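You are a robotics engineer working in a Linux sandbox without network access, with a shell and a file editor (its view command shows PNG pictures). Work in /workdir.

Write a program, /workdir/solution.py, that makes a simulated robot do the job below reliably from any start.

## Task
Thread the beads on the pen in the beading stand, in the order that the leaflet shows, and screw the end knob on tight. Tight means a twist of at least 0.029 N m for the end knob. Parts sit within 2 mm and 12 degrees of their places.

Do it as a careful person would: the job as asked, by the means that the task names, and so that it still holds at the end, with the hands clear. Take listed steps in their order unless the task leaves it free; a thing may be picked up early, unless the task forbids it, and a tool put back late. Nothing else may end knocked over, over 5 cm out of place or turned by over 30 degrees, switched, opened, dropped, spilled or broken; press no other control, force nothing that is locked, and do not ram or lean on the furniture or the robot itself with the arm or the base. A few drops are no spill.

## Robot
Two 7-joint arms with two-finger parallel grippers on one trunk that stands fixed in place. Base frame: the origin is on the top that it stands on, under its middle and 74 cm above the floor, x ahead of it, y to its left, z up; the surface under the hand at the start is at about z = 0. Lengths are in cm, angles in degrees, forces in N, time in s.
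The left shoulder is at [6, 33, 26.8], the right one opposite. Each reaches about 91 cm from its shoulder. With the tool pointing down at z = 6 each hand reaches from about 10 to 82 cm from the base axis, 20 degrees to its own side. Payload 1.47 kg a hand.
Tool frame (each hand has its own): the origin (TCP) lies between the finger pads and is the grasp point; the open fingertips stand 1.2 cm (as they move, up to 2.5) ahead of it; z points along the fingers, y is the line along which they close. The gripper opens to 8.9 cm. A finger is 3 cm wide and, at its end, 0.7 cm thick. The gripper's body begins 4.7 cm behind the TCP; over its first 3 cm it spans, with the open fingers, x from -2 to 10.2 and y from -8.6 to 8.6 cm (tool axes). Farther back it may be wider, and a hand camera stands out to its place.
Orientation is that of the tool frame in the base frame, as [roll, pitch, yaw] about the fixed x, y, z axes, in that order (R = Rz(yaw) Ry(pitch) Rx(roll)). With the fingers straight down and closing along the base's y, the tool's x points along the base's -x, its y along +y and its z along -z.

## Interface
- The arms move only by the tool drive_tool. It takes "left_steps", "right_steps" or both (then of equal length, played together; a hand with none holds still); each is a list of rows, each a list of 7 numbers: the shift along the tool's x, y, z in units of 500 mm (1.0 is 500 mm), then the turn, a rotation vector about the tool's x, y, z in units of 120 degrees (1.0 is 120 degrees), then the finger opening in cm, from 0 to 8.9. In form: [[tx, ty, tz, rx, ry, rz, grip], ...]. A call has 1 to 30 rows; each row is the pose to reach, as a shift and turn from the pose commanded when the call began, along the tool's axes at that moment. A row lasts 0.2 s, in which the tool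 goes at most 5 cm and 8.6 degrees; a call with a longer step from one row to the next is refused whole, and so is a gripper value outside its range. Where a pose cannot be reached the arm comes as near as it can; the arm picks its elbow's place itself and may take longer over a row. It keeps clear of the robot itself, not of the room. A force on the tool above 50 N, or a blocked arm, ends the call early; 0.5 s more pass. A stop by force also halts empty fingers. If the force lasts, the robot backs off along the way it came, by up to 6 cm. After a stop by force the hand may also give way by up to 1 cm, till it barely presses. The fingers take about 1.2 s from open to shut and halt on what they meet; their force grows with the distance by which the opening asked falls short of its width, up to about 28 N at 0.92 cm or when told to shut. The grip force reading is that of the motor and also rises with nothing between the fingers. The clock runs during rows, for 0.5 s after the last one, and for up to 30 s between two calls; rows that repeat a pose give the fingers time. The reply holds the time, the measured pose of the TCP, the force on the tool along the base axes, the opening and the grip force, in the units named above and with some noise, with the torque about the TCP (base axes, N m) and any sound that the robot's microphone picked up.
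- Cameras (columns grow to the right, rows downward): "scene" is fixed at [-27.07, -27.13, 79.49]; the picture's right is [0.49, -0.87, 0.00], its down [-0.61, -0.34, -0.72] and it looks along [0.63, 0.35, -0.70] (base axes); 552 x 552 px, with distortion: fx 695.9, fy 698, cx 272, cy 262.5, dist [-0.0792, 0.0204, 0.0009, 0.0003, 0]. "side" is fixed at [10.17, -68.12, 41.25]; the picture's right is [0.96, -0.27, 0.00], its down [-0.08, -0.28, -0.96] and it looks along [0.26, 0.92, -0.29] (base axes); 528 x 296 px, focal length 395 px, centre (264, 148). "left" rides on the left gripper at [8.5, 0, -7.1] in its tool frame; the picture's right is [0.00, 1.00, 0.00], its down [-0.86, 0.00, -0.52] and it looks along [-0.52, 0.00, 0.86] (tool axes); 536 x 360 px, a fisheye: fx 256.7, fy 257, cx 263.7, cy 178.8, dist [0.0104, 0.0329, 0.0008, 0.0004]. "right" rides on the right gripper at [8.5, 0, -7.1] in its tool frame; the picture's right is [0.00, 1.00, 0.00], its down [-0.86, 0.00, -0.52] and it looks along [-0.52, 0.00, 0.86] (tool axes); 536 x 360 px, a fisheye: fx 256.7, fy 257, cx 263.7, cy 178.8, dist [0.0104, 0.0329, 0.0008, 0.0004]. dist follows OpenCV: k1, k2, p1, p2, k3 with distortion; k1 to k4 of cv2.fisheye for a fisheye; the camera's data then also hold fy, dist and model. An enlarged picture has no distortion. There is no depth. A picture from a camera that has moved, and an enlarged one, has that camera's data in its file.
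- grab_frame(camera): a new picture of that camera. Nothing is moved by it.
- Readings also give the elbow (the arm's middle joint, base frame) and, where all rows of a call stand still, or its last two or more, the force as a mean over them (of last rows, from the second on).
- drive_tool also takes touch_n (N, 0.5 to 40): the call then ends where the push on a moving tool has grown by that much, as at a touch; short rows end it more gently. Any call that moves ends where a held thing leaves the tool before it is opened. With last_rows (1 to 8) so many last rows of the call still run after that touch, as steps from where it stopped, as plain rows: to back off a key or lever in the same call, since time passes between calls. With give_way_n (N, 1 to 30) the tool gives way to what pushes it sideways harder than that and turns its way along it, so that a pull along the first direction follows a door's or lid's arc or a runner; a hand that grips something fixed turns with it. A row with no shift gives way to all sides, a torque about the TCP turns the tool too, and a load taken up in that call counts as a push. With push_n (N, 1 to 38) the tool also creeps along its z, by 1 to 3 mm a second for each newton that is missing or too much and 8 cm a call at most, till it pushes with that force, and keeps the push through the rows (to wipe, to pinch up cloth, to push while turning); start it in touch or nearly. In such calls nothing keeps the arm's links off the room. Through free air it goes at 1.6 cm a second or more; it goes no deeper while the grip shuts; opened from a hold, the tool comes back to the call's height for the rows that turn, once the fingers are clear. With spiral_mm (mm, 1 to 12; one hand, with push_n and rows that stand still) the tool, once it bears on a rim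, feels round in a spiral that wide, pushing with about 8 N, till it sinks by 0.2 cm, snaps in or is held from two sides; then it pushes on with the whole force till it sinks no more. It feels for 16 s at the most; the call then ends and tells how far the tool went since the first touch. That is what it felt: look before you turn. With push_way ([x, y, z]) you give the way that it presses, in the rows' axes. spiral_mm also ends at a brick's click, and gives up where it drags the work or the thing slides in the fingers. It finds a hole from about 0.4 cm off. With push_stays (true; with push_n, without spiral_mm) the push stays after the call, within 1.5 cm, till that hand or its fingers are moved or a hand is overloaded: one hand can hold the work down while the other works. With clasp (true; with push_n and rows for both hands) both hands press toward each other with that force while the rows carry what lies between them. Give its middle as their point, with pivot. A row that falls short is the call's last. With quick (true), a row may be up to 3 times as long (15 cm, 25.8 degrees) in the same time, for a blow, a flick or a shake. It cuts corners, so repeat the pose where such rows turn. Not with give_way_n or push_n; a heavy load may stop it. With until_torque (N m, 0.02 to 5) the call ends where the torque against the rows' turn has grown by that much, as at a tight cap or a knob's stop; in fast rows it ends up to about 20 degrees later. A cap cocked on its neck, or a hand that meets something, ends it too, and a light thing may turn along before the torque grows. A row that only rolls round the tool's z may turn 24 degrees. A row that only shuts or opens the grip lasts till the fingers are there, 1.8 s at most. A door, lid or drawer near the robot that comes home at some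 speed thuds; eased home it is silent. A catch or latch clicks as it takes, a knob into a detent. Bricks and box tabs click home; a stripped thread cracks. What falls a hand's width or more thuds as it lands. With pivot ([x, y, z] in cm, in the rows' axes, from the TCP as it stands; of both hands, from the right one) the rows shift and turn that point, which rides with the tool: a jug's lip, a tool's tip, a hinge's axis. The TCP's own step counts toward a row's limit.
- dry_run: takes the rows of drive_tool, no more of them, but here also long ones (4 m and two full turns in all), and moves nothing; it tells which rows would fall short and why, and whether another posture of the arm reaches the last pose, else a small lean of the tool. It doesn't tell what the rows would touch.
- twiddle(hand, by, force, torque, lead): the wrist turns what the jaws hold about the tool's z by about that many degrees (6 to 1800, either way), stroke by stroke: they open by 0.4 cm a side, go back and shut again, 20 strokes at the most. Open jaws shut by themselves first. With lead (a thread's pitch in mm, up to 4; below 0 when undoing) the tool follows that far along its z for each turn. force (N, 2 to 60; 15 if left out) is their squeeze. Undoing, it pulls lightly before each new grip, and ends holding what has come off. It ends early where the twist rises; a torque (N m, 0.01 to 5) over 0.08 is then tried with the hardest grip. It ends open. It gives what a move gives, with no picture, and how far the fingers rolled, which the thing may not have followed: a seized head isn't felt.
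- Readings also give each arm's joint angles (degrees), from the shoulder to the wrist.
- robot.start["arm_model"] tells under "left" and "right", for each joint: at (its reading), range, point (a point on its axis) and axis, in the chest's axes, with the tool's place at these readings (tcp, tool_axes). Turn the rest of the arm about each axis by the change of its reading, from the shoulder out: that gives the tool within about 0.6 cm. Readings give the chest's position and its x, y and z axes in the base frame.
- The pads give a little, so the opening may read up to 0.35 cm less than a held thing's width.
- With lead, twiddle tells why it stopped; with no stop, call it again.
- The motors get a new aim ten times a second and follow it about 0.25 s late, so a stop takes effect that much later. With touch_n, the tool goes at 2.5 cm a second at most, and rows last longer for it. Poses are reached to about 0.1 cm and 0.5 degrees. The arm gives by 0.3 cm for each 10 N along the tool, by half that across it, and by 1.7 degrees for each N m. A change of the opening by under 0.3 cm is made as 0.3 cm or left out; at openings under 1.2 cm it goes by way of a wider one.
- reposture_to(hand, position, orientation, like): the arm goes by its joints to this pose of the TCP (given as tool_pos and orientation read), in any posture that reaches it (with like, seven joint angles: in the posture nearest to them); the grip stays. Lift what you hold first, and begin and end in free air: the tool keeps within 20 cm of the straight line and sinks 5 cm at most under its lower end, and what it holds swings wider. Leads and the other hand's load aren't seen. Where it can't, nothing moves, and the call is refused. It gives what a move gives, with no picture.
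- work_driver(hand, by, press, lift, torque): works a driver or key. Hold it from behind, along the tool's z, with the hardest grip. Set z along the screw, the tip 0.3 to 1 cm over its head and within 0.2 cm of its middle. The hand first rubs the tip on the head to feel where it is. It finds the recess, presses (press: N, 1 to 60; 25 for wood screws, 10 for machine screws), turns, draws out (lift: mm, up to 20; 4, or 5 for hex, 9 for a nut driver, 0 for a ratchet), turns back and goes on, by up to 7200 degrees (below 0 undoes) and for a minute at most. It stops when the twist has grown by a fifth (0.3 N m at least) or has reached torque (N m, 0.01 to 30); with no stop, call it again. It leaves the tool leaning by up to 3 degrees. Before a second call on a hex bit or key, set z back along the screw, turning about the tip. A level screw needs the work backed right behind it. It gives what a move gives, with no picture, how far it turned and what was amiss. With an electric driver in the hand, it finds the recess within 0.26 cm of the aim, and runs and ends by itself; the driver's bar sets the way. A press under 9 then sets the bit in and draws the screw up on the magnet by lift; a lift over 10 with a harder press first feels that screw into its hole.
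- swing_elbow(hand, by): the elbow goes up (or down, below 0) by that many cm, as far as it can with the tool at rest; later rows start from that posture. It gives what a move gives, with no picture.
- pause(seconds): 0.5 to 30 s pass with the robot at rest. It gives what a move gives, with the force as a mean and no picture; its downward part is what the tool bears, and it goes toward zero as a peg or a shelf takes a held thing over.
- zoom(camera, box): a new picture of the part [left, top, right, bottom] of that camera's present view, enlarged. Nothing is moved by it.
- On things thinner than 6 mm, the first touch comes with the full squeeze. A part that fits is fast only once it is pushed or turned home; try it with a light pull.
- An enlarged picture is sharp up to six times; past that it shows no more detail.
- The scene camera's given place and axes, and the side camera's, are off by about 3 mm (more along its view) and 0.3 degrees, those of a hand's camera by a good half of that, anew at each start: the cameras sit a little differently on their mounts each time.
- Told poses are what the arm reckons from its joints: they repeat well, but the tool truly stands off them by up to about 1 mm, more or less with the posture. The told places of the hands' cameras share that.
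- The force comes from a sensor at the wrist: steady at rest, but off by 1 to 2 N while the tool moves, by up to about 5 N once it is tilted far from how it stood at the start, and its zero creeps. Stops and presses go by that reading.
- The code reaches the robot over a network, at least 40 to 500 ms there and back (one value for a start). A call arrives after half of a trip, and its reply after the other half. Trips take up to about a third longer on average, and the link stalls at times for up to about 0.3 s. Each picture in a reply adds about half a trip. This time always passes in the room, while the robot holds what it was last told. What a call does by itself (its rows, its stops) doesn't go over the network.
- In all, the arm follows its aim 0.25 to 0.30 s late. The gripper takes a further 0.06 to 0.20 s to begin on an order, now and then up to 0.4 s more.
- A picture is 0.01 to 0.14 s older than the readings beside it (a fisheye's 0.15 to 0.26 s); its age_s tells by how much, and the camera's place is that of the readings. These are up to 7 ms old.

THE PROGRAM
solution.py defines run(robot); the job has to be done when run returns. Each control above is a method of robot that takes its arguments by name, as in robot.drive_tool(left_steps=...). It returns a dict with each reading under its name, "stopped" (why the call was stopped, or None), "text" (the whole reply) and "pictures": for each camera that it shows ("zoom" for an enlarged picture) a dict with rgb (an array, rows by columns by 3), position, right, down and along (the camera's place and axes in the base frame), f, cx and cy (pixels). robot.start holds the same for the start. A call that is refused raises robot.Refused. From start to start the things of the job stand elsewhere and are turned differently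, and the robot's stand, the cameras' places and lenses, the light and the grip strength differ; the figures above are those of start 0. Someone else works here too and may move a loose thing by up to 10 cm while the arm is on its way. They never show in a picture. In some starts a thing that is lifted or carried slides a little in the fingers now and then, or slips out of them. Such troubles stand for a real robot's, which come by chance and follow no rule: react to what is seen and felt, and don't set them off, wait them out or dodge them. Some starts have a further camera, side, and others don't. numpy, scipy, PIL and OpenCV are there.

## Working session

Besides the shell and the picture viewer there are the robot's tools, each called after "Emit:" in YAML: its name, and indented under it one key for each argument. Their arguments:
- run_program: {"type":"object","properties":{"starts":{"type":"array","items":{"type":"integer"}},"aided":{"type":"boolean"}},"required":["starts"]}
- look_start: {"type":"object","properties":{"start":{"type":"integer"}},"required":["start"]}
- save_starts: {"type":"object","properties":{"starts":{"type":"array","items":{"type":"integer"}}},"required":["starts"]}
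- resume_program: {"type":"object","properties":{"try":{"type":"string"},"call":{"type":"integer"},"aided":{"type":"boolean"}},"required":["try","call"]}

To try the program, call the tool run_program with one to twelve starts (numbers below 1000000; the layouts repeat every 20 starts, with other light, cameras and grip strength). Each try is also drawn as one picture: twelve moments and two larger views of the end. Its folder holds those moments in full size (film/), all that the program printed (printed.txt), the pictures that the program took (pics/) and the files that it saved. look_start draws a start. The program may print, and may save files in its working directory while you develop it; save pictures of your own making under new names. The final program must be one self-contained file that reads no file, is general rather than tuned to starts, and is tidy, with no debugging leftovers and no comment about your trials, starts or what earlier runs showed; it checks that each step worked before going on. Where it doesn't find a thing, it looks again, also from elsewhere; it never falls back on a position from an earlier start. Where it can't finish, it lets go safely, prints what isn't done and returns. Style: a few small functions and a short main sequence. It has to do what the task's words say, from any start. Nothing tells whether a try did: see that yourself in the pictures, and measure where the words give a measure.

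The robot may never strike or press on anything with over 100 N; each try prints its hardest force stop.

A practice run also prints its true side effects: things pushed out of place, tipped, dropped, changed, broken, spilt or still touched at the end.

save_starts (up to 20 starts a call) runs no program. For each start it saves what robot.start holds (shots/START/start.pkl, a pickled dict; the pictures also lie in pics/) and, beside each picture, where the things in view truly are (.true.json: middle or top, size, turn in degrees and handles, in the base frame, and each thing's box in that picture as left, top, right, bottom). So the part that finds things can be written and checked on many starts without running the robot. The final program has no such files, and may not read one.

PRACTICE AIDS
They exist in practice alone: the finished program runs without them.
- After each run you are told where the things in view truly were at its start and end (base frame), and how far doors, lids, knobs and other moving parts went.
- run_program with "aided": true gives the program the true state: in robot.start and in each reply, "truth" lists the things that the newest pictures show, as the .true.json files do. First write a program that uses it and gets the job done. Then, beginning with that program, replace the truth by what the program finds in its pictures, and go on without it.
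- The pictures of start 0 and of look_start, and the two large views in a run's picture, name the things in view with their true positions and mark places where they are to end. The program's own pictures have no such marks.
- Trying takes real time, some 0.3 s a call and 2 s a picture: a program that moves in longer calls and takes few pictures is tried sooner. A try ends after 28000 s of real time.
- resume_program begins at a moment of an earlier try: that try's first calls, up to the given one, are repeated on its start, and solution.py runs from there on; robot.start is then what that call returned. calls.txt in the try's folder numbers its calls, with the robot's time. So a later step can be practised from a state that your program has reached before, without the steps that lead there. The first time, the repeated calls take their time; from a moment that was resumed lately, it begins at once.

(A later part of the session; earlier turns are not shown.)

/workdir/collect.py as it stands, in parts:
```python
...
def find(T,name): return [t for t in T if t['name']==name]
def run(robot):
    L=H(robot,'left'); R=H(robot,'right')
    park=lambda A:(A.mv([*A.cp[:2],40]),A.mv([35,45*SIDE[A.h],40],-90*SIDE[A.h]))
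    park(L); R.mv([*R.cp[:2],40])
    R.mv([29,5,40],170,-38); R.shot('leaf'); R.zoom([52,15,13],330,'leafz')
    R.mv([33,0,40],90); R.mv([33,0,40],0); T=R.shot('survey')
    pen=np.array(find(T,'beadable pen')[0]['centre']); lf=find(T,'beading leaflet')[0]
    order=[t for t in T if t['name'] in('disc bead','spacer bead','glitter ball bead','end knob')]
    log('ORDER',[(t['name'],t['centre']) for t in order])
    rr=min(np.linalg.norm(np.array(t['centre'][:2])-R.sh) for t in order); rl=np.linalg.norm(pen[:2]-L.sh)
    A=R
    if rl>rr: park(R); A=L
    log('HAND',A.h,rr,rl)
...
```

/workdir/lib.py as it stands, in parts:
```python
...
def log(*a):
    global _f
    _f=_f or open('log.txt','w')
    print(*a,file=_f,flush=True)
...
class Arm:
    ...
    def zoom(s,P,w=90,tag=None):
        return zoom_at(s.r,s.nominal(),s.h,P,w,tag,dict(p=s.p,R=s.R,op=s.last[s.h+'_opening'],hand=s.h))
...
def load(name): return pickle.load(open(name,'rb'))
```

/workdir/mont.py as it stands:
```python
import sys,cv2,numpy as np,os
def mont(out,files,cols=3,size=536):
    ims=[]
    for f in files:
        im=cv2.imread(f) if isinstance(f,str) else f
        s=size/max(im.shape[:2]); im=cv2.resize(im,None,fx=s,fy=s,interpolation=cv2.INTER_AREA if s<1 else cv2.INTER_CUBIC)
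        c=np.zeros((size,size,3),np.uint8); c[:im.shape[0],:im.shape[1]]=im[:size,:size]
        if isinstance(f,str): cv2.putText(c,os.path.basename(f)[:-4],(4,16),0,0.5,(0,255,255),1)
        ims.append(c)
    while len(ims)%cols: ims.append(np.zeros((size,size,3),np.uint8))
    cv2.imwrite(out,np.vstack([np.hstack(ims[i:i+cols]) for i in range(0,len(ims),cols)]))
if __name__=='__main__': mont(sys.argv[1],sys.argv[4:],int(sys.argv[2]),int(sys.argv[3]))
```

Emit:
run_program:
  starts: [1,4,8,12,15,17]
  aided: true

```text
start 1: the program crashed; ended at 9 s after 6 calls; force stops 0; side effects: none; picture: runs/009_start1/film.png
truly, at the start (base frame, cm): beadable pen middle [18.0, 22.5, 9.2], turned -90.0 degrees; disc bead middle [15.8, -1.3, 2.6], turned 76.0 degrees; spacer bead middle [14.4, 12.0, 2.5], turned 76.0 degrees; disc bead middle [10.3, -4.3, 2.6], turned 76.0 degrees; spacer bead middle [13.4, 8.0, 2.5], turned 76.0 degrees; glitter ball bead middle [17.8, 6.9, 3.1], turned 76.0 degrees; spacer bead middle [12.3, 3.9, 2.5], turned 76.0 degrees; disc bead middle [13.8, -9.5, 2.6], turned 76.0 degrees; spacer bead middle [11.3, -0.2, 2.5], turned 76.0 degrees; disc bead middle [9.3, -8.3, 2.6], turned 76.0 degrees; end knob middle [18.8, 10.9, 2.9], turned 76.0 degrees; beading leaflet middle [42.7, 11.2, 13.3], turned -69.0 degrees; folded purple t-shirt middle [38.0, -28.0, 3.1], turned -89.0 degrees; folded purple t-shirt middle [39.0, -27.6, 1.0], turned -91.0 degrees; beading stand middle [18.0, 22.5, 2.6], turned -90.0 degrees; barrel bead middle [16.8, 2.8, 2.9], turned 76.0 degrees
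truly, at the end (base frame, cm): beadable pen middle [18.0, 22.5, 9.2], turned -90.0 degrees; disc bead middle [15.8, -1.3, 2.6], turned 76.0 degrees; spacer bead middle [14.4, 12.0, 2.5], turned 76.0 degrees; disc bead middle [10.3, -4.3, 2.6], turned 76.0 degrees; spacer bead middle [13.4, 8.0, 2.5], turned 76.0 degrees; glitter ball bead middle [17.8, 6.9, 3.1], turned 76.0 degrees; spacer bead middle [12.3, 3.9, 2.5], turned 76.0 degrees; disc bead middle [13.8, -9.5, 2.6], turned 76.0 degrees; spacer bead middle [11.3, -0.2, 2.5], turned 76.0 degrees; disc bead middle [9.3, -8.3, 2.6], turned 76.0 degrees; end knob middle [18.8, 10.9, 2.9], turned 76.0 degrees; beading leaflet middle [42.7, 11.2, 13.3], turned -69.0 degrees; barrel bead middle [16.8, 2.8, 2.9], turned 76.0 degrees; barrel bead middle [14.8, -5.4, 2.9], turned 76.0 degrees; purple t-shirt middle [37.3, 63.9, 3.4], its own corners (two of the hem, then the upper outer ends) [[35.8, 59.5, 0.1], [35.4, 65.0, 0.1], [35.4, 73.8, 0.1], [42.5, 59.4, 0.1]], the middle of its top edge [37.5, 66.9, 5.7], 19% lying open; bead board middle [14.1, 1.3, 1.3], turned -104.0 degrees
Traceback (most recent call last):
  File "solution.py", line 48, in run
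    R.mv([29,5,40],170,-38); R.shot('leaf'); R.zoom([52,15,13],330,'leafz')
                                             ~~~~~~^^^^^^^^^^^^^^^^^^^^^^^^
  File "/workdir/lib.py", line 53, in zoom
    return zoom_at(s.r,s.nominal(),s.h,P,w,tag,dict(p=s.p,R=s.R,op=s.last[s.h+'_opening'],hand=s.h))
  File "/workdir/lib.py", line 57, in zoom_at
    r=robot.zoom(camera=name,box=[int(u-w/2),int(v-w/2),int(u+w/2),int(v+w/2)])
Refused: -72 is not a number from 0 to 360

start 4: the program crashed; ended at 7 s after 6 calls; force stops 0; side effects: none; picture: runs/009_start4/film.png
truly, at the start (base frame, cm): beadable pen middle [18.0, 27.5, 9.2], turned -90.0 degrees; disc bead middle [18.0, 1.7, 2.6], turned 60.0 degrees; spacer bead middle [20.3, 14.9, 2.5], turned 60.0 degrees; disc bead middle [11.9, 0.4, 2.6], turned 60.0 degrees; spacer bead middle [18.2, 11.3, 2.5], turned 60.0 degrees; glitter ball bead middle [22.2, 9.0, 3.1], turned 60.0 degrees; spacer bead middle [16.1, 7.6, 2.5], turned 60.0 degrees; disc bead middle [13.8, -5.6, 2.6], turned 60.0 degrees; spacer bead middle [14.0, 4.0, 2.5], turned 60.0 degrees; disc bead middle [9.8, -3.3, 2.6], turned 60.0 degrees; end knob middle [24.3, 12.6, 2.9], turned 60.0 degrees; beading leaflet middle [46.4, 15.6, 13.3], turned -90.0 degrees; beading stand middle [18.0, 27.5, 2.6], turned -90.0 degrees; folded purple t-shirt middle [38.0, -23.0, 3.1], turned -89.0 degrees; folded purple t-shirt middle [39.0, -22.6, 1.0], turned -91.0 degrees; barrel bead middle [20.1, 5.3, 2.9], turned 60.0 degrees
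truly, at the end (base frame, cm): beadable pen middle [18.0, 27.5, 9.2], turned -90.0 degrees; disc bead middle [18.0, 1.7, 2.6], turned 60.0 degrees; spacer bead middle [20.3, 14.9, 2.5], turned 60.0 degrees; disc bead middle [11.9, 0.4, 2.6], turned 60.0 degrees; spacer bead middle [18.2, 11.3, 2.5], turned 60.0 degrees; glitter ball bead middle [22.2, 9.0, 3.1], turned 60.0 degrees; spacer bead middle [16.1, 7.6, 2.5], turned 60.0 degrees; disc bead middle [13.8, -5.6, 2.6], turned 60.0 degrees; spacer bead middle [14.0, 4.0, 2.5], turned 60.0 degrees; disc bead middle [9.8, -3.3, 2.6], turned 60.0 degrees; end knob middle [24.3, 12.6, 2.9], turned 60.0 degrees; beading leaflet middle [46.4, 15.6, 13.3], turned -90.0 degrees; barrel bead middle [20.1, 5.3, 2.9], turned 60.0 degrees; barrel bead middle [15.9, -1.9, 2.9], turned 60.0 degrees; bead board middle [17.1, 4.7, 1.3], turned -120.0 degrees; purple t-shirt middle [37.3, 68.9, 3.4], its own corners (two of the hem, then the upper outer ends) [[35.8, 64.5, 0.1], [35.4, 70.0, 0.1], [35.4, 78.8, 0.1], [42.5, 64.4, 0.1]], the middle of its top edge [37.5, 71.9, 5.7], 19% lying open
Traceback (most recent call last):
  File "solution.py", line 48, in run
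    R.mv([29,5,40],170,-38); R.shot('leaf'); R.zoom([52,15,13],330,'leafz')
                                             ~~~~~~^^^^^^^^^^^^^^^^^^^^^^^^
  File "/workdir/lib.py", line 53, in zoom
    return zoom_at(s.r,s.nominal(),s.h,P,w,tag,dict(p=s.p,R=s.R,op=s.last[s.h+'_opening'],hand=s.h))
  File "/workdir/lib.py", line 57, in zoom_at
    r=robot.zoom(camera=name,box=[int(u-w/2),int(v-w/2),int(u+w/2),int(v+w/2)])
Refused: -72 is not a number from 0 to 360

start 8: the program crashed; ended at 9 s after 6 calls; force stops 0; side effects: none; picture: runs/009_start8/film.png
truly, at the start (base frame, cm): beadable pen middle [18.0, 12.5, 9.2], turned -90.0 degrees; disc bead middle [21.7, -8.7, 2.6], turned 120.0 degrees; spacer bead middle [11.5, 0.0, 2.5], turned 120.0 degrees; disc bead middle [19.8, -14.6, 2.6], turned 120.0 degrees; spacer bead middle [13.5, -3.7, 2.5], turned 120.0 degrees; glitter ball bead middle [17.5, -1.4, 3.1], turned 120.0 degrees; spacer bead middle [15.6, -7.3, 2.5], turned 120.0 degrees; disc bead middle [25.9, -16.0, 2.6], turned 120.0 degrees; spacer bead middle [17.7, -11.0, 2.5], turned 120.0 degrees; disc bead middle [21.9, -18.2, 2.6], turned 120.0 degrees; end knob middle [15.4, 2.3, 2.9], turned 120.0 degrees; beading leaflet middle [44.9, 1.6, 13.3], turned -93.0 degrees; barrel bead middle [23.8, -12.3, 2.9], turned 120.0 degrees; folded purple t-shirt middle [38.0, -38.0, 3.1], turned -89.0 degrees; folded purple t-shirt middle [39.0, -37.5, 1.0], turned -91.0 degrees; barrel bead middle [19.6, -5.0, 2.9], turned 120.0 degrees
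truly, at the end (base frame, cm): beadable pen middle [18.0, 12.5, 9.2], turned -90.0 degrees; disc bead middle [21.7, -8.7, 2.6], turned 120.0 degrees; spacer bead middle [11.5, 0.0, 2.5], turned 120.0 degrees; disc bead middle [19.8, -14.6, 2.6], turned 120.0 degrees; spacer bead middle [13.5, -3.7, 2.5], turned 120.0 degrees; glitter ball bead middle [17.5, -1.4, 3.1], turned 120.0 degrees; spacer bead middle [15.6, -7.3, 2.5], turned 120.0 degrees; disc bead middle [25.9, -16.0, 2.6], turned 120.0 degrees; spacer bead middle [17.7, -11.0, 2.5], turned 120.0 degrees; disc bead middle [21.9, -18.2, 2.6], turned 120.0 degrees; end knob middle [15.4, 2.3, 2.9], turned 120.0 degrees; beading leaflet middle [44.9, 1.6, 13.3], turned -93.0 degrees; purple t-shirt middle [37.3, 53.9, 3.4], its own corners (two of the hem, then the upper outer ends) [[35.8, 49.5, 0.1], [35.4, 55.0, 0.1], [35.4, 63.8, 0.1], [42.4, 49.4, 0.1]], the middle of its top edge [37.5, 56.9, 5.7], 19% lying open; barrel bead middle [19.6, -5.0, 2.9], turned 120.0 degrees; beading stand middle [18.0, 12.5, 2.6], turned -90.0 degrees; barrel bead middle [23.8, -12.3, 2.9], turned 120.0 degrees
Traceback (most recent call last):
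  File "solution.py", line 48, in run
    R.mv([29,5,40],170,-38); R.shot('leaf'); R.zoom([52,15,13],330,'leafz')
                                             ~~~~~~^^^^^^^^^^^^^^^^^^^^^^^^
  File "/workdir/lib.py", line 53, in zoom
    return zoom_at(s.r,s.nominal(),s.h,P,w,tag,dict(p=s.p,R=s.R,op=s.last[s.h+'_opening'],hand=s.h))
  File "/workdir/lib.py", line 57, in zoom_at
    r=robot.zoom(camera=name,box=[int(u-w/2),int(v-w/2),int(u+w/2),int(v+w/2)])
Refused: -72 is not a number from 0 to 360

start 12: the program crashed; ended at 12 s after 6 calls; force stops 0; side effects: none; picture: runs/009_start12/film.png
truly, at the start (base frame, cm): beadable pen middle [23.0, 7.5, 9.2], turned -90.0 degrees; disc bead middle [25.2, -17.8, 2.6], turned 80.0 degrees; spacer bead middle [22.9, -4.5, 2.5], turned 80.0 degrees; disc bead middle [19.9, -21.1, 2.6], turned 80.0 degrees; spacer bead middle [22.1, -8.7, 2.5], turned 80.0 degrees; glitter ball bead middle [26.7, -9.5, 3.1], turned 80.0 degrees; spacer bead middle [21.4, -12.8, 2.5], turned 80.0 degrees; disc bead middle [23.6, -26.0, 2.6], turned 80.0 degrees; spacer bead middle [20.6, -16.9, 2.5], turned 80.0 degrees; disc bead middle [19.1, -25.2, 2.6], turned 80.0 degrees; end knob middle [27.4, -5.4, 2.9], turned 80.0 degrees; beading leaflet middle [47.4, -6.3, 13.3], turned -95.0 degrees; folded purple t-shirt middle [43.0, -43.0, 3.1], turned -89.0 degrees; barrel bead middle [25.9, -13.6, 2.9], turned 80.0 degrees; beading stand middle [23.0, 7.5, 2.6], turned -90.0 degrees; folded purple t-shirt middle [44.0, -42.5, 1.0], turned -91.0 degrees
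truly, at the end (base frame, cm): beadable pen middle [23.0, 7.5, 9.2], turned -90.0 degrees; disc bead middle [25.2, -17.8, 2.6], turned 80.0 degrees; spacer bead middle [22.9, -4.5, 2.5], turned 80.0 degrees; disc bead middle [19.9, -21.1, 2.6], turned 80.0 degrees; spacer bead middle [22.1, -8.7, 2.5], turned 80.0 degrees; glitter ball bead middle [26.7, -9.5, 3.1], turned 80.0 degrees; spacer bead middle [21.4, -12.8, 2.5], turned 80.0 degrees; disc bead middle [23.6, -26.0, 2.6], turned 80.0 degrees; spacer bead middle [20.6, -16.9, 2.5], turned 80.0 degrees; disc bead middle [19.1, -25.2, 2.6], turned 80.0 degrees; end knob middle [27.4, -5.4, 2.9], turned 80.0 degrees; beading leaflet middle [47.4, -6.3, 13.3], turned -95.0 degrees; purple t-shirt middle [42.3, 48.9, 3.4], its own corners (two of the hem, then the upper outer ends) [[40.8, 44.5, 0.1], [40.4, 50.0, 0.1], [40.4, 58.8, 0.1], [47.4, 44.4, 0.1]], the middle of its top edge [42.5, 51.9, 5.7], 19% lying open; barrel bead middle [25.9, -13.6, 2.9], turned 80.0 degrees; beading stand middle [23.0, 7.5, 2.6], turned -90.0 degrees; bead board middle [23.3, -15.3, 1.3], turned -100.0 degrees
Traceback (most recent call last):
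  File "solution.py", line 48, in run
    R.mv([29,5,40],170,-38); R.shot('leaf'); R.zoom([52,15,13],330,'leafz')
                                             ~~~~~~^^^^^^^^^^^^^^^^^^^^^^^^
  File "/workdir/lib.py", line 53, in zoom
    return zoom_at(s.r,s.nominal(),s.h,P,w,tag,dict(p=s.p,R=s.R,op=s.last[s.h+'_opening'],hand=s.h))
  File "/workdir/lib.py", line 57, in zoom_at
    r=robot.zoom(camera=name,box=[int(u-w/2),int(v-w/2),int(u+w/2),int(v+w/2)])
Refused: -61 is not a number from 0 to 360

start 15: the program crashed; ended at 10 s after 6 calls; force stops 0; side effects: none; picture: runs/009_start15/film.png
truly, at the start (base frame, cm): beadable pen middle [28.0, 12.5, 9.2], turned -90.0 degrees; disc bead middle [24.7, -14.3, 2.6], turned 61.0 degrees; spacer bead middle [26.8, -1.1, 2.5], turned 61.0 degrees; disc bead middle [18.6, -15.7, 2.6], turned 61.0 degrees; spacer bead middle [24.8, -4.8, 2.5], turned 61.0 degrees; glitter ball bead middle [28.8, -7.0, 3.1], turned 61.0 degrees; spacer bead middle [22.7, -8.4, 2.5], turned 61.0 degrees; disc bead middle [20.5, -21.7, 2.6], turned 61.0 degrees; spacer bead middle [20.7, -12.1, 2.5], turned 61.0 degrees; disc bead middle [16.5, -19.4, 2.6], turned 61.0 degrees; end knob middle [30.9, -3.4, 2.9], turned 61.0 degrees; folded purple t-shirt middle [48.0, -37.9, 3.1], turned -89.0 degrees; barrel bead middle [26.7, -10.7, 2.9], turned 61.0 degrees; folded purple t-shirt middle [49.0, -37.5, 1.0], turned -91.0 degrees; beading leaflet middle [56.1, 13.2, 13.3], turned -78.0 degrees; bead board middle [23.7, -11.4, 1.3], turned -119.0 degrees
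truly, at the end (base frame, cm): beadable pen middle [28.0, 12.5, 9.2], turned -90.0 degrees; disc bead middle [24.7, -14.3, 2.6], turned 61.0 degrees; spacer bead middle [26.8, -1.1, 2.5], turned 61.0 degrees; disc bead middle [18.6, -15.7, 2.6], turned 61.0 degrees; spacer bead middle [24.8, -4.8, 2.5], turned 61.0 degrees; glitter ball bead middle [28.8, -7.0, 3.1], turned 61.0 degrees; spacer bead middle [22.7, -8.4, 2.5], turned 61.0 degrees; disc bead middle [20.5, -21.7, 2.6], turned 61.0 degrees; spacer bead middle [20.7, -12.1, 2.5], turned 61.0 degrees; disc bead middle [16.5, -19.4, 2.6], turned 61.0 degrees; end knob middle [30.9, -3.4, 2.9], turned 61.0 degrees; barrel bead middle [26.7, -10.7, 2.9], turned 61.0 degrees; purple t-shirt middle [47.3, 53.9, 3.4], its own corners (two of the hem, then the upper outer ends) [[45.8, 49.5, 0.1], [45.4, 55.0, 0.1], [45.4, 63.8, 0.1], [52.4, 49.4, 0.1]], the middle of its top edge [47.5, 56.9, 5.7], 19% lying open; beading stand middle [28.0, 12.5, 2.6], turned -90.0 degrees; bead board middle [23.7, -11.4, 1.3], turned -119.0 degrees; barrel bead middle [22.6, -18.0, 2.9], turned 61.0 degrees
Traceback (most recent call last):
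  File "solution.py", line 48, in run
    R.mv([29,5,40],170,-38); R.shot('leaf'); R.zoom([52,15,13],330,'leafz')
                                             ~~~~~~^^^^^^^^^^^^^^^^^^^^^^^^
  File "/workdir/lib.py", line 53, in zoom
    return zoom_at(s.r,s.nominal(),s.h,P,w,tag,dict(p=s.p,R=s.R,op=s.last[s.h+'_opening'],hand=s.h))
  File "/workdir/lib.py", line 57, in zoom_at
    r=robot.zoom(camera=name,box=[int(u-w/2),int(v-w/2),int(u+w/2),int(v+w/2)])
Refused: -61 is not a number from 0 to 360

start 17: the program crashed; ended at 9 s after 6 calls; force stops 0; side effects: none; picture: runs/009_start17/film.png
truly, at the start (base frame, cm): beadable pen middle [13.0, 17.5, 9.2], turned -90.0 degrees; disc bead middle [19.8, -7.7, 2.6], turned 75.0 degrees; spacer bead middle [18.6, 5.7, 2.5], turned 75.0 degrees; disc bead middle [14.2, -10.5, 2.6], turned 75.0 degrees; spacer bead middle [17.5, 1.6, 2.5], turned 75.0 degrees; glitter ball bead middle [21.9, 0.4, 3.1], turned 75.0 degrees; spacer bead middle [16.4, -2.4, 2.5], turned 75.0 degrees; disc bead middle [17.6, -15.8, 2.6], turned 75.0 degrees; spacer bead middle [15.3, -6.5, 2.5], turned 75.0 degrees; disc bead middle [13.1, -14.6, 2.6], turned 75.0 degrees; end knob middle [23.0, 4.5, 2.9], turned 75.0 degrees; beading leaflet middle [42.0, 19.3, 13.3], turned -87.0 degrees; folded purple t-shirt middle [33.0, -33.0, 3.1], turned -89.0 degrees; folded purple t-shirt middle [34.0, -32.6, 1.0], turned -91.0 degrees; barrel bead middle [20.8, -3.6, 2.9], turned 75.0 degrees; barrel bead middle [18.7, -11.7, 2.9], turned 75.0 degrees
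truly, at the end (base frame, cm): beadable pen middle [13.0, 17.5, 9.2], turned -90.0 degrees; disc bead middle [19.8, -7.7, 2.6], turned 75.0 degrees; spacer bead middle [18.6, 5.7, 2.5], turned 75.0 degrees; disc bead middle [14.2, -10.5, 2.6], turned 75.0 degrees; spacer bead middle [17.5, 1.6, 2.5], turned 75.0 degrees; glitter ball bead middle [21.9, 0.4, 3.1], turned 75.0 degrees; spacer bead middle [16.4, -2.4, 2.5], turned 75.0 degrees; disc bead middle [17.6, -15.8, 2.6], turned 75.0 degrees; spacer bead middle [15.3, -6.5, 2.5], turned 75.0 degrees; disc bead middle [13.1, -14.6, 2.6], turned 75.0 degrees; end knob middle [23.0, 4.5, 2.9], turned 75.0 degrees; beading leaflet middle [42.0, 19.3, 13.3], turned -87.0 degrees; barrel bead middle [20.8, -3.6, 2.9], turned 75.0 degrees; purple t-shirt middle [32.3, 58.9, 3.4], its own corners (two of the hem, then the upper outer ends) [[30.8, 54.5, 0.1], [30.4, 60.0, 0.1], [30.4, 68.8, 0.1], [37.4, 54.4, 0.1]], the middle of its top edge [32.5, 61.9, 5.7], 19% lying open; barrel bead middle [18.7, -11.7, 2.9], turned 75.0 degrees; bead board middle [18.1, -5.1, 1.3], turned -105.0 degrees
Traceback (most recent call last):
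  File "solution.py", line 48, in run
    R.mv([29,5,40],170,-38); R.shot('leaf'); R.zoom([52,15,13],330,'leafz')
                                             ~~~~~~^^^^^^^^^^^^^^^^^^^^^^^^
  File "/workdir/lib.py", line 53, in zoom
    return zoom_at(s.r,s.nominal(),s.h,P,w,tag,dict(p=s.p,R=s.R,op=s.last[s.h+'_opening'],hand=s.h))
  File "/workdir/lib.py", line 57, in zoom_at
    r=robot.zoom(camera=name,box=[int(u-w/2),int(v-w/2),int(u+w/2),int(v+w/2)])
Refused: -71 is not a number from 0 to 360
```

```bash
cd /workdir; for D in $(ls -d runs/* | tail -6); do echo == $D; grep -E "HAND (l|r)|MOVED|LOST|NO YAW|MISS" $D/log.txt | cut -c1-150 | uniq -w 6 -c; grep -c dry $D/log.txt;  done
```

```text
== runs/009_start1
0
== runs/009_start12
0
== runs/009_start15
0
== runs/009_start17
0
== runs/009_start4
0
== runs/009_start8
0
```

```bash
cd /workdir; python - <<'E'
s=open('lib.py').read()
s=s.replace("    r=robot.zoom(camera=name,box","    u=np.clip(u,w/2,535-w/2); v=np.clip(v,w/2,359-w/2)\n    r=robot.zoom(camera=name,box")
open('lib.py','w').write(s)
s=open('collect.py').read()
s=s.replace("def run(robot):","def run(robot):\n    try: run1(robot)\n    except Exception:\n        import traceback; log('EXC',traceback.format_exc())\ndef run1(robot):")
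open('collect.py','w').write(s)
E
cp collect.py solution.py
```

```text
(no output)
```

Emit:
run_program:
  starts: [4,12]
  aided: true

```text
start 4: the program ran to its end; ended at 309 s after 353 calls; force stops 0; side effects: none; picture: runs/010_start4/film.png
truly, at the start (base frame, cm): beadable pen middle [18.0, 27.5, 9.2], turned -90.0 degrees; disc bead middle [18.0, 1.7, 2.6], turned 60.0 degrees; spacer bead middle [20.3, 14.9, 2.5], turned 60.0 degrees; disc bead middle [11.9, 0.4, 2.6], turned 60.0 degrees; spacer bead middle [18.2, 11.3, 2.5], turned 60.0 degrees; glitter ball bead middle [22.2, 9.0, 3.1], turned 60.0 degrees; spacer bead middle [16.1, 7.6, 2.5], turned 60.0 degrees; disc bead middle [13.8, -5.6, 2.6], turned 60.0 degrees; spacer bead middle [14.0, 4.0, 2.5], turned 60.0 degrees; disc bead middle [9.8, -3.3, 2.6], turned 60.0 degrees; end knob middle [24.3, 12.6, 2.9], turned 60.0 degrees; beading leaflet middle [46.4, 15.6, 13.3], turned -90.0 degrees; beading stand middle [18.0, 27.5, 2.6], turned -90.0 degrees; folded purple t-shirt middle [38.0, -23.0, 3.1], turned -89.0 degrees; folded purple t-shirt middle [39.0, -22.6, 1.0], turned -91.0 degrees; barrel bead middle [20.1, 5.3, 2.9], turned 60.0 degrees
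truly, at the end (base frame, cm): beadable pen middle [18.0, 27.5, 9.2], turned -90.0 degrees; disc bead middle [18.0, 27.5, 9.8], turned 11.0 degrees; spacer bead middle [18.0, 27.5, 10.4], turned 59.0 degrees; disc bead middle [18.0, 27.5, 11.0], turned -69.0 degrees; spacer bead middle [18.0, 27.6, 11.6], turned 78.0 degrees; glitter ball bead middle [18.0, 27.5, 12.8], turned 46.0 degrees; spacer bead middle [18.0, 27.5, 14.0], turned 45.0 degrees; disc bead middle [18.0, 27.5, 14.6], turned 72.0 degrees; spacer bead middle [18.0, 27.5, 15.2], turned 26.0 degrees; disc bead middle [18.0, 27.5, 15.8], turned 116.0 degrees; end knob middle [18.0, 27.5, 17.4], turned 45.0 degrees; beading stand middle [18.0, 27.5, 2.6], turned -90.0 degrees; barrel bead middle [20.1, 5.3, 2.9], turned 60.0 degrees; bead board middle [17.0, 4.7, 1.3], turned -120.0 degrees; beading leaflet middle [46.4, 15.6, 13.3], turned -90.0 degrees; barrel bead middle [15.9, -1.9, 2.9], turned 60.0 degrees

start 12: the program ran to its end; ended at 50 s after 61 calls; force stops 0; side effects: none; picture: runs/010_start12/film.png
truly, at the start (base frame, cm): beadable pen middle [23.0, 7.5, 9.2], turned -90.0 degrees; disc bead middle [25.2, -17.8, 2.6], turned 80.0 degrees; spacer bead middle [22.9, -4.5, 2.5], turned 80.0 degrees; disc bead middle [19.9, -21.1, 2.6], turned 80.0 degrees; spacer bead middle [22.1, -8.7, 2.5], turned 80.0 degrees; glitter ball bead middle [26.7, -9.5, 3.1], turned 80.0 degrees; spacer bead middle [21.4, -12.8, 2.5], turned 80.0 degrees; disc bead middle [23.6, -26.0, 2.6], turned 80.0 degrees; spacer bead middle [20.6, -16.9, 2.5], turned 80.0 degrees; disc bead middle [19.1, -25.2, 2.6], turned 80.0 degrees; end knob middle [27.4, -5.4, 2.9],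 turned 80.0 degrees; beading leaflet middle [47.4, -6.3, 13.3], turned -95.0 degrees; folded purple t-shirt middle [43.0, -43.0, 3.1], turned -89.0 degrees; barrel bead middle [25.9, -13.6, 2.9], turned 80.0 degrees; beading stand middle [23.0, 7.5, 2.6], turned -90.0 degrees; folded purple t-shirt middle [44.0, -42.5, 1.0], turned -91.0 degrees
truly, at the end (base frame, cm): beadable pen middle [23.0, 7.5, 9.2], turned -90.0 degrees; disc bead middle [25.2, -17.8, 2.6], turned 80.0 degrees; spacer bead middle [22.9, -4.5, 2.5], turned 80.0 degrees; disc bead middle [19.9, -21.1, 2.6], turned 80.0 degrees; spacer bead middle [22.1, -8.7, 2.5], turned 80.0 degrees; glitter ball bead middle [26.7, -9.5, 3.1], turned 80.0 degrees; spacer bead middle [21.4, -12.8, 2.5], turned 80.0 degrees; disc bead middle [23.6, -26.0, 2.6], turned 80.0 degrees; spacer bead middle [20.6, -16.9, 2.5], turned 80.0 degrees; disc bead middle [19.1, -25.2, 2.6], turned 80.0 degrees; end knob middle [27.4, -5.4, 2.9], turned 80.0 degrees; barrel bead middle [25.9, -13.6, 2.9], turned 80.0 degrees; beading leaflet middle [47.4, -6.3, 13.3], turned -95.0 degrees; beading stand middle [23.0, 7.5, 2.6], turned -90.0 degrees; bead board middle [23.3, -15.3, 1.3], turned -100.0 degrees; barrel bead middle [24.4, -21.9, 2.9], turned 80.0 degrees
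```

```bash
cd /workdir; for D in $(ls -d runs/* | tail -2); do echo == $D; grep -E "^HAND|MOVED|LOST|NO YAW|MISS" $D/log.txt | cut -c1-150 | uniq -w 6 -c; grep -c dry $D/log.txt; grep -A12 EXC $D/log.txt; grep INHAND $D/log.txt | awk '{printf "%s ", $0; if ($3=="on") print ""}' | sed 's/INHAND . //g' | cut -c1-260; done
```

```text
== runs/010_start12
      1 HAND left 15.246311029229334 30.64718584144391
      1 NO YAW
20
EXC Traceback (most recent call last):
  File "solution.py", line 45, in run
    try: run1(robot)
         ~~~~^^^^^^^
  File "solution.py", line 91, in run1
    inhand('grip'); A.mv([P[0],P[1],6],step=.5); inhand('6'); A.mv([P[0],P[1],24]); inhand('24')
                    ~~~~^^^^^^^^^^^^^^^^^^^^^^^
  File "solution.py", line 29, in mv
    if q is not P[-1]: s.go(q[:3],down(q[3],q[4]),grip,step)
                       ~~~~^^^^^^^^^^^^^^^^^^^^^^^^^^^^^^^^^
  File "/workdir/lib.py", line 32, in go
    assert len(rows)+hold<=30
           ^^^^^^^^^^^^^^^^^^
grip [-0.21 12.89 26.39] 0 0.0  
== runs/010_start4
      1 HAND right 28.488594208911046 13.200378782444085
      1 NO YAW
20
grip [0.01 0.04 1.44] 0 1.48  6 [-0.06  0.03  1.4 ] 0 1.48  24 [-0.04  0.04  1.49] 0 1.48  pen [-0.06 -0.01  1.51] 0 1.48  over [0.01 0.01 1.45] 0 1.48  on [-0.03  0.01  1.39] 0 1.48  
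grip [-0.   -0.03  1.63] 0 1.12  6 [ 0.02 -0.03  1.66] 0 1.12  24 [ 0.02 -0.    1.63] 0 1.12  pen [-0.02  0.02  1.64] 0 1.12  over [0.01 0.01 1.68] 1 1.12  on [0.05 0.04 1.69] 1 1.12  
grip [-0.02  0.01  1.98] 0 1.48  6 [-0.04 -0.01  1.97] 0 1.48  24 [-0.03 -0.02  1.97] 0 1.48  pen [-0.01  0.01  1.95] 0 1.48  over [-0.06 -0.04  1.97] 0 1.48  on [-0.1  -0.04  2.  ] 0 1.48  
grip [-0.01  0.01  1.49] 0 1.12  6 [0.01 0.02 1.52] 0 1.12  24 [ 0.   -0.02  1.54] 1 1.12  pen [ 0.07 -0.04  1.54] 1 1.12  over [ 0.06 -0.06  1.51] 0 1.12  on [0.02 0.04 1.57] 0 1.12  
grip [-0.02  0.03  1.03] 0 2.04  6 [-0.03 -0.01  1.02] 0 2.04  24 [0.   0.04 1.  ] 0 2.04  pen [-0.   -0.01  1.05] 0 2.04  over [-0.02  0.05  1.  ] 1 2.04  on [-0.03 -0.03  0.98] 1 2.04  
grip [-0.05 -0.02  1.49] 1 1.2  6 [0.02 0.03 1.57] 1 1.2  24 [-0.05  0.02  1.51] 1 1.2  pen [-0.04  0.01  1.55] 1 1.2  over [-0.01 -0.02  1.58] 1 1.2  on [-0.03 -0.    1.49] 1 1.2  
grip [0.   0.04 1.42] 0 1.48  6 [0.   0.05 1.41] 0 1.48  24 [0.05 0.02 1.49] 0 1.48  pen [ 0.05 -0.05  1.43] 0 1.48  over [ 0.09 -0.02  1.46] 1 1.48  on [ 0.04 -0.02  1.47] 1 1.48  
grip [-0.02 -0.06  1.65] 0 1.15  6 [-0.03  0.04  1.74] 0 1.15  24 [0.03 0.06 1.7 ] 0 1.15  pen [-0.02  0.03  1.71] 1 1.15  over [-0.02  0.02  1.66] 1 1.15  on [-0.01  0.03  1.73] 1 1.15  
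grip [-0.02  0.01  1.39] 0 1.48  6 [-0.04 -0.01  1.42] 0 1.48  24 [-0.08  0.    1.41] 0 1.48  pen [-0.04  0.02  1.38] 0 1.48  over [-0.07 -0.02  1.45] 0 1.48  on [-0.01 -0.    1.38] 0 1.48  
grip [ 0.02 -0.03  1.96] 0 1.32  6 [ 0.04 -0.    1.91] 0 1.32  24 [ 0.   -0.02  1.88] 0 1.32  pen [0.06 0.01 1.92] 1 1.32  over [-0.01 -0.04  1.97] 1 1.32  on [ 0.04 -0.02  1.98] 0 1.32 stopped in row 5 (right hand): the force on the tool changed by as much as
```

```bash
cd /workdir; head -22 runs/010_start12/log.txt | cut -c1-200; echo; grep -B22 -A3 "NO YAW" runs/010_start4/log.txt | cut -c1-190 | (head -6; tail -5)
```

```text
left go [46.28 -1.07 40.  ] -> [46.27 -1.05 39.95] [180.0, 0.0, 180.0] F [0.0, 0.1, -0.3] T [-0.01, 0.0, 0.0] op 8.87 0.0 t 1.3  [('head pan, tilt', [-7.3, 65.0])]
left go [35. 45. 40.] -> [34.92 45.04 40.  ] [-179.9, -0.1, -89.8] F [-0.2, 0.1, -0.1] T [-0.01, -0.02, 0.0] op 8.87 0.2 t 4.5  [('head pan, tilt', [-7.3, 65.0])]
right go [ 36.48 -52.67  40.  ] -> [ 36.48 -52.66  40.01] [180.0, 0.0, -180.0] F [-0.1, -0.2, -0.1] T [0.03, -0.02, -0.01] op 8.87 0.1 t 5.4  [('head pan, tilt', [-7.3, 65.0])]
right go [29.  5. 40.] -> [29.74 -0.97 39.96] [-179.0, 34.2, 171.7] F [0.4, -0.3, 0.0] T [0.03, 0.05, 0.03] op 8.87 0.0 t 10.5  [('head pan, tilt', [-7.3, 65.0])]
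right go [33.  0. 40.] -> [29.77 -1.01 40.  ] [-179.1, 34.2, 171.6] F [0.4, -0.3, 0.0] T [0.04, 0.05, 0.03] op 8.87 0.0 t 12.1  [('head pan, tilt', [-7.3, 65.0])]
right go [33.  0. 40.] -> [29.77 -1.01 40.  ] [-179.1, 34.2, 171.6] F [0.3, -0.3, 0.0] T [0.04, 0.04, 0.03] op 8.87 0.1 t 13.1  [('head pan, tilt', [-7.3, 65.0])]
ORDER [('disc bead', [25.2, -17.8, 2.6]), ('spacer bead', [22.9, -4.5, 2.5]), ('disc bead', [19.9, -21.1, 2.6]), ('spacer bead', [22.1, -8.7, 2.5]), ('glitter ball bead', [26.7, -9.5, 3.1]), ('spacer 
right go [29.77 -1.01 40.  ] -> [29.77 -1.01 40.  ] [-179.1, 34.2, 171.6] F [0.3, -0.3, 0.1] T [0.04, 0.06, 0.03] op 8.87 0.0 t 14.3  [('head pan, tilt', [-7.3, 65.0])]
right go [ 35. -45.  40.] -> [ 34.92 -44.99  39.92] [179.9, -0.3, 90.2] F [0.1, 0.1, 0.2] T [0.0, 0.0, 0.0] op 8.87 0.0 t 17.6  [('head pan, tilt', [-7.3, 65.0])]
HAND left 15.246311029229334 30.64718584144391
left go [30.   22.51 38.  ] -> [29.96 22.46 38.  ] [-179.7, 0.0, 0.0] F [-0.2, 0.1, 0.0] T [-0.01, -0.03, -0.01] op 8.87 0.1 t 20.8  [('head pan, tilt', [-7.3, 65.0])]
left go [ 22.89 -14.79  26.  ] -> [25.38 -1.54 30.28] [-179.9, 0.0, 0.0] F [0.2, -0.3, -0.1] T [0.03, 0.03, 0.0] op 8.87 0.1 t 23.1  [('head pan, tilt', [-7.3, 65.0])]
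left go [25.38 -1.54 30.28] -> [25.4  -1.51 30.28] [-180.0, 0.0, 0.0] F [0.0, -0.2, -0.1] T [0.02, -0.01, 0.0] op 3.25 0.0 t 25.9  [('head pan, tilt', [-7.3, 65.0])]
  dry [ 25.2 -17.8   4.  -75.    0. ] left hand would fall short: row 2, 3, 4 (row 2: the arm would meet the other arm; short by 4.4 cm and 20.0 degrees; no clear posture reaches the last 
  dry [ 25.2 -17.8   4.  -90.    0. ] left hand would fall short: row 2, 3, 4 (row 2: the arm would meet the other arm; short by 4.2 cm and 23.0 degrees; no clear posture reaches the last 
  dry [  25.2  -17.8    4.  -105.     0. ] left hand would fall short: row 2, 3, 4 (row 2: the arm would meet the other arm; short by 4.1 cm and 26.0 degrees; no clear posture reaches the last 
  dry [  25.2  -17.8    4.  -120.     0. ] left hand would fall short: row 2, 3, 4 (row 2: the arm would meet the other arm; short by 3.8 cm and 28.0 degrees; no clear posture reaches the last 
  dry [  25.2  -17.8    4.  -180.     0. ] left hand would fall short: row 2, 3, 4, 5 (row 2: the arm would meet the other arm; short by 1.5 cm and 17.0 degrees; no clear posture reaches the la
  dry [ 25.2 -17.8   4.  -60.    0. ] left hand would fall short: row 2, 3 (row 2: the arm would meet the other arm; short by 12.5 cm and 46.0 degrees; no clear posture reaches the last po
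  dry [  25.2  -17.8    4.  -195.     0. ] left hand would fall short: row 2, 3, 4, 5, 6 (row 2: the arm would meet the other arm; short by 0.3 cm and 4.0 degrees; no clear posture reaches the 
  dry [ 25.2 -17.8   4.   60.    0. ] left hand would fall short: row 2, 3 (row 2: the arm would meet the other arm; short by 12.5 cm and 46.0 degrees; no clear posture reaches the last po
  dry [  25.2  -17.8    4.  -165.     0. ] left hand would fall short: row 2, 3, 4, 5 (row 2: the arm would meet the other arm; short by 1.3 cm and 13.0 degrees; no clear posture reaches the la

right go [17.98 27.5  22.  ] -> [17.96 27.47 13.69] [179.7, 0.0, 45.2] F [-0.2, -0.4, -0.2] T [0.05, -0.04, -0.01] op 3.25 0.0 t 75.1  
right go [17.96 27.47 24.  ] -> [17.96 27.46 13.68] [179.7, 0.0, 45.3] F [-0.1, -0.4, 0.0] T [0.06, -0.02, -0.01] op 3.25 0.0 t 76.2  
  dry [11.9  0.4  4.  45.   0. ] right hand would fall short: row 1, 2 (row 1: the arm would meet the other arm; short by 10.3 cm and 0.0 degrees; another posture of the arm reaches t
  dry [11.9  0.4  4.  30.   0. ] right hand would fall short: row 1, 2 (row 1: the arm would meet the other arm; short by 10.3 cm and 0.0 degrees; another posture of the arm reaches t
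  dry [11.9  0.4  4.  60.   0. ] right hand would fall short: row 1, 2 (row 1: the arm would meet the other arm; short by 10.3 cm and 0.0 degrees; another posture of the arm reaches t
  dry [11.9  0.4  4.  15.   0. ] right hand would fall short: row 1, 2 (row 1: the arm would meet the other arm; short by 10.3 cm and 0.0 degrees; another posture of the arm reaches t
0, -0.3, -0.1] T [0.04, -0.01, -0.01] op 3.25 0.0 t 79.5  
right go [11.9  0.4 12. ] -> [17.96 27.46 13.68] [179.7, 0.0, 45.3] F [0.1, -0.4, -0.1] T [0.05, 0.0, -0.01] op 3.25 0.0 t 80.4  
right go [10.12  2.16  7.99] -> [17.96 27.46 13.68] [179.7, 0.0, 45.3] F [-0.1, -0.2, 0.1] T [0.02, -0.01, -0.01] op 3.25 0.1 t 81.5  
```

```bash
cd /workdir; ls runs/010_start4/film runs/010_start12/film | tr '\n' ' '; python mont.py v/a.png 4 400 runs/010_start4/film/0[2-5]*.png runs/010_start12/film/0[2468]*.png; python - <<'E'
import pickle,numpy as np
for i in range(20):
    s=pickle.load(open(f'/workdir/shots/{i}/start.pkl','rb'))
    print(i,s['left_joint angles'],s['right_joint angles'],[k for k in s if 'head' in k],list(s['pictures']))
E
```

```text
runs/010_start12/film: 00_0s.png 01_5s.png 02_10s.png 03_10s.png 04_18s.png 05_23s.png 06_28s.png 07_34s.png 08_39s.png 09_39s.png 10_45s.png 11_50s.png  runs/010_start4/film: 00_0s.png 01_16s.png 02_38s.png 03_56s.png 04_78s.png 05_98s.png 06_124s.png 07_147s.png 08_185s.png 09_219s.png 10_271s.png 11_309s.png 0 [63.0, -21.3, -34.7, 121.0, -12.3, 77.0, -147.1] [56.1, -23.3, -18.8, 121.1, -7.4, 81.1, -140.2] [] ['scene', 'right', 'left', 'side']
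1 [47.7, -27.0, -13.5, 119.9, -6.1, 86.5, -144.0] [-65.2, 52.5, 109.7, 88.6, -51.1, 106.4, -144.1] [] ['scene', 'right', 'left', 'side']
2 [69.3, -35.7, -29.8, 126.3, -16.9, 85.9, -134.3] [35.2, -9.7, 4.2, 104.9, 0.7, 84.8, -140.8] [] ['scene', 'right', 'left', 'side']
3 [33.1, -9.9, 6.4, 114.3, 1.1, 75.5, -140.9] [64.3, -35.0, -24.9, 117.3, -14.1, 94.9, -137.8] [] ['scene', 'right', 'left', 'side']
4 [39.1, -32.8, -20.5, 127.0, -11.0, 84.1, -157.2] [27.3, 5.8, 10.8, 90.2, -1.1, 84.0, -141.8] [] ['scene', 'right', 'left', 'side']
5 [-56.3, -20.4, 41.6, 120.6, 13.8, 75.5, 159.8] [45.6, -14.0, -7.0, 116.1, -1.7, 77.8, -140.8] [] ['scene', 'right', 'left', 'side']
6 [61.2, -30.8, -23.3, 120.3, -11.7, 88.4, -138.8] [63.9, -30.7, -25.0, 119.6, -12.6, 88.7, -137.6] [] ['scene', 'right', 'left', 'side']
7 [60.4, -25.1, -21.7, 115.8, -9.2, 87.7, -139.0] [61.8, -32.2, -24.8, 126.4, -12.9, 83.5, -138.0] [] ['scene', 'right', 'left', 'side']
8 [28.3, 9.0, 12.0, 84.3, -1.7, 87.1, -139.7] [59.3, -46.0, -22.3, 124.5, -16.0, 99.1, -139.2] [] ['scene', 'right', 'left', 'side']
9 [33.9, -11.3, 4.7, 111.2, 0.9, 80.0, -141.6] [73.6, -44.6, -40.1, 122.7, -27.0, 93.8, -139.3] [] ['scene', 'right', 'left', 'side']
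10 [40.7, -17.0, 5.6, 105.7, 1.6, 91.3, -133.9] [60.0, -39.6, -22.7, 121.3, -14.4, 95.9, -139.4] [] ['scene', 'right', 'left', 'side']
11 [43.8, -15.7, 4.3, 109.5, 1.2, 86.2, -132.1] [74.5, -52.3, -37.6, 121.7, -29.5, 102.2, -137.7] [] ['scene', 'right', 'left', 'side']
12 [33.4, 9.6, 7.7, 92.3, -1.3, 78.1, -138.8] [-59.0, -23.2, 20.0, 113.2, 7.7, 88.7, 139.3] ['head pan, tilt'] ['scene', 'right', 'left', 'side']
13 [12.0, 4.7, 17.5, 100.9, -1.5, 74.6, -150.1] [81.5, -30.8, -48.1, 121.5, -22.8, 81.0, -138.5] [] ['scene', 'right', 'left', 'side']
14 [45.2, 5.3, 4.7, 95.2, -0.5, 79.5, -130.0] [-67.0, -20.4, 32.2, 115.8, 10.8, 81.9, 142.1] [] ['scene', 'right', 'left', 'side']
15 [39.8, 4.4, 9.7, 94.5, -0.8, 81.1, -130.4] [-60.0, -17.7, 25.9, 120.4, 7.9, 75.8, 142.9] ['head pan, tilt'] ['scene', 'right', 'left', 'side']
16 [33.2, 13.4, 10.5, 80.9, -2.4, 86.0, -136.3] [-58.3, -29.6, 21.3, 126.4, 10.5, 81.7, 138.9] [] ['scene', 'right', 'left', 'side']
17 [39.6, -12.2, -1.5, 104.1, -0.3, 88.1, -141.8] [75.2, -49.1, -38.1, 119.3, -28.4, 101.3, -138.1] [] ['scene', 'right', 'left', 'side']
18 [65.6, -20.8, -36.8, 121.5, -12.8, 75.8, -146.2] [84.7, -22.3, -51.3, 119.1, -17.8, 76.0, -139.9] [] ['scene', 'right', 'left', 'side']
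19 [47.9, -4.3, 6.4, 93.1, 0.5, 91.2, -125.6] [-54.6, -28.1, 28.0, 112.4, 12.8, 92.8, 151.2] [] ['scene', 'right', 'left', 'side']
```

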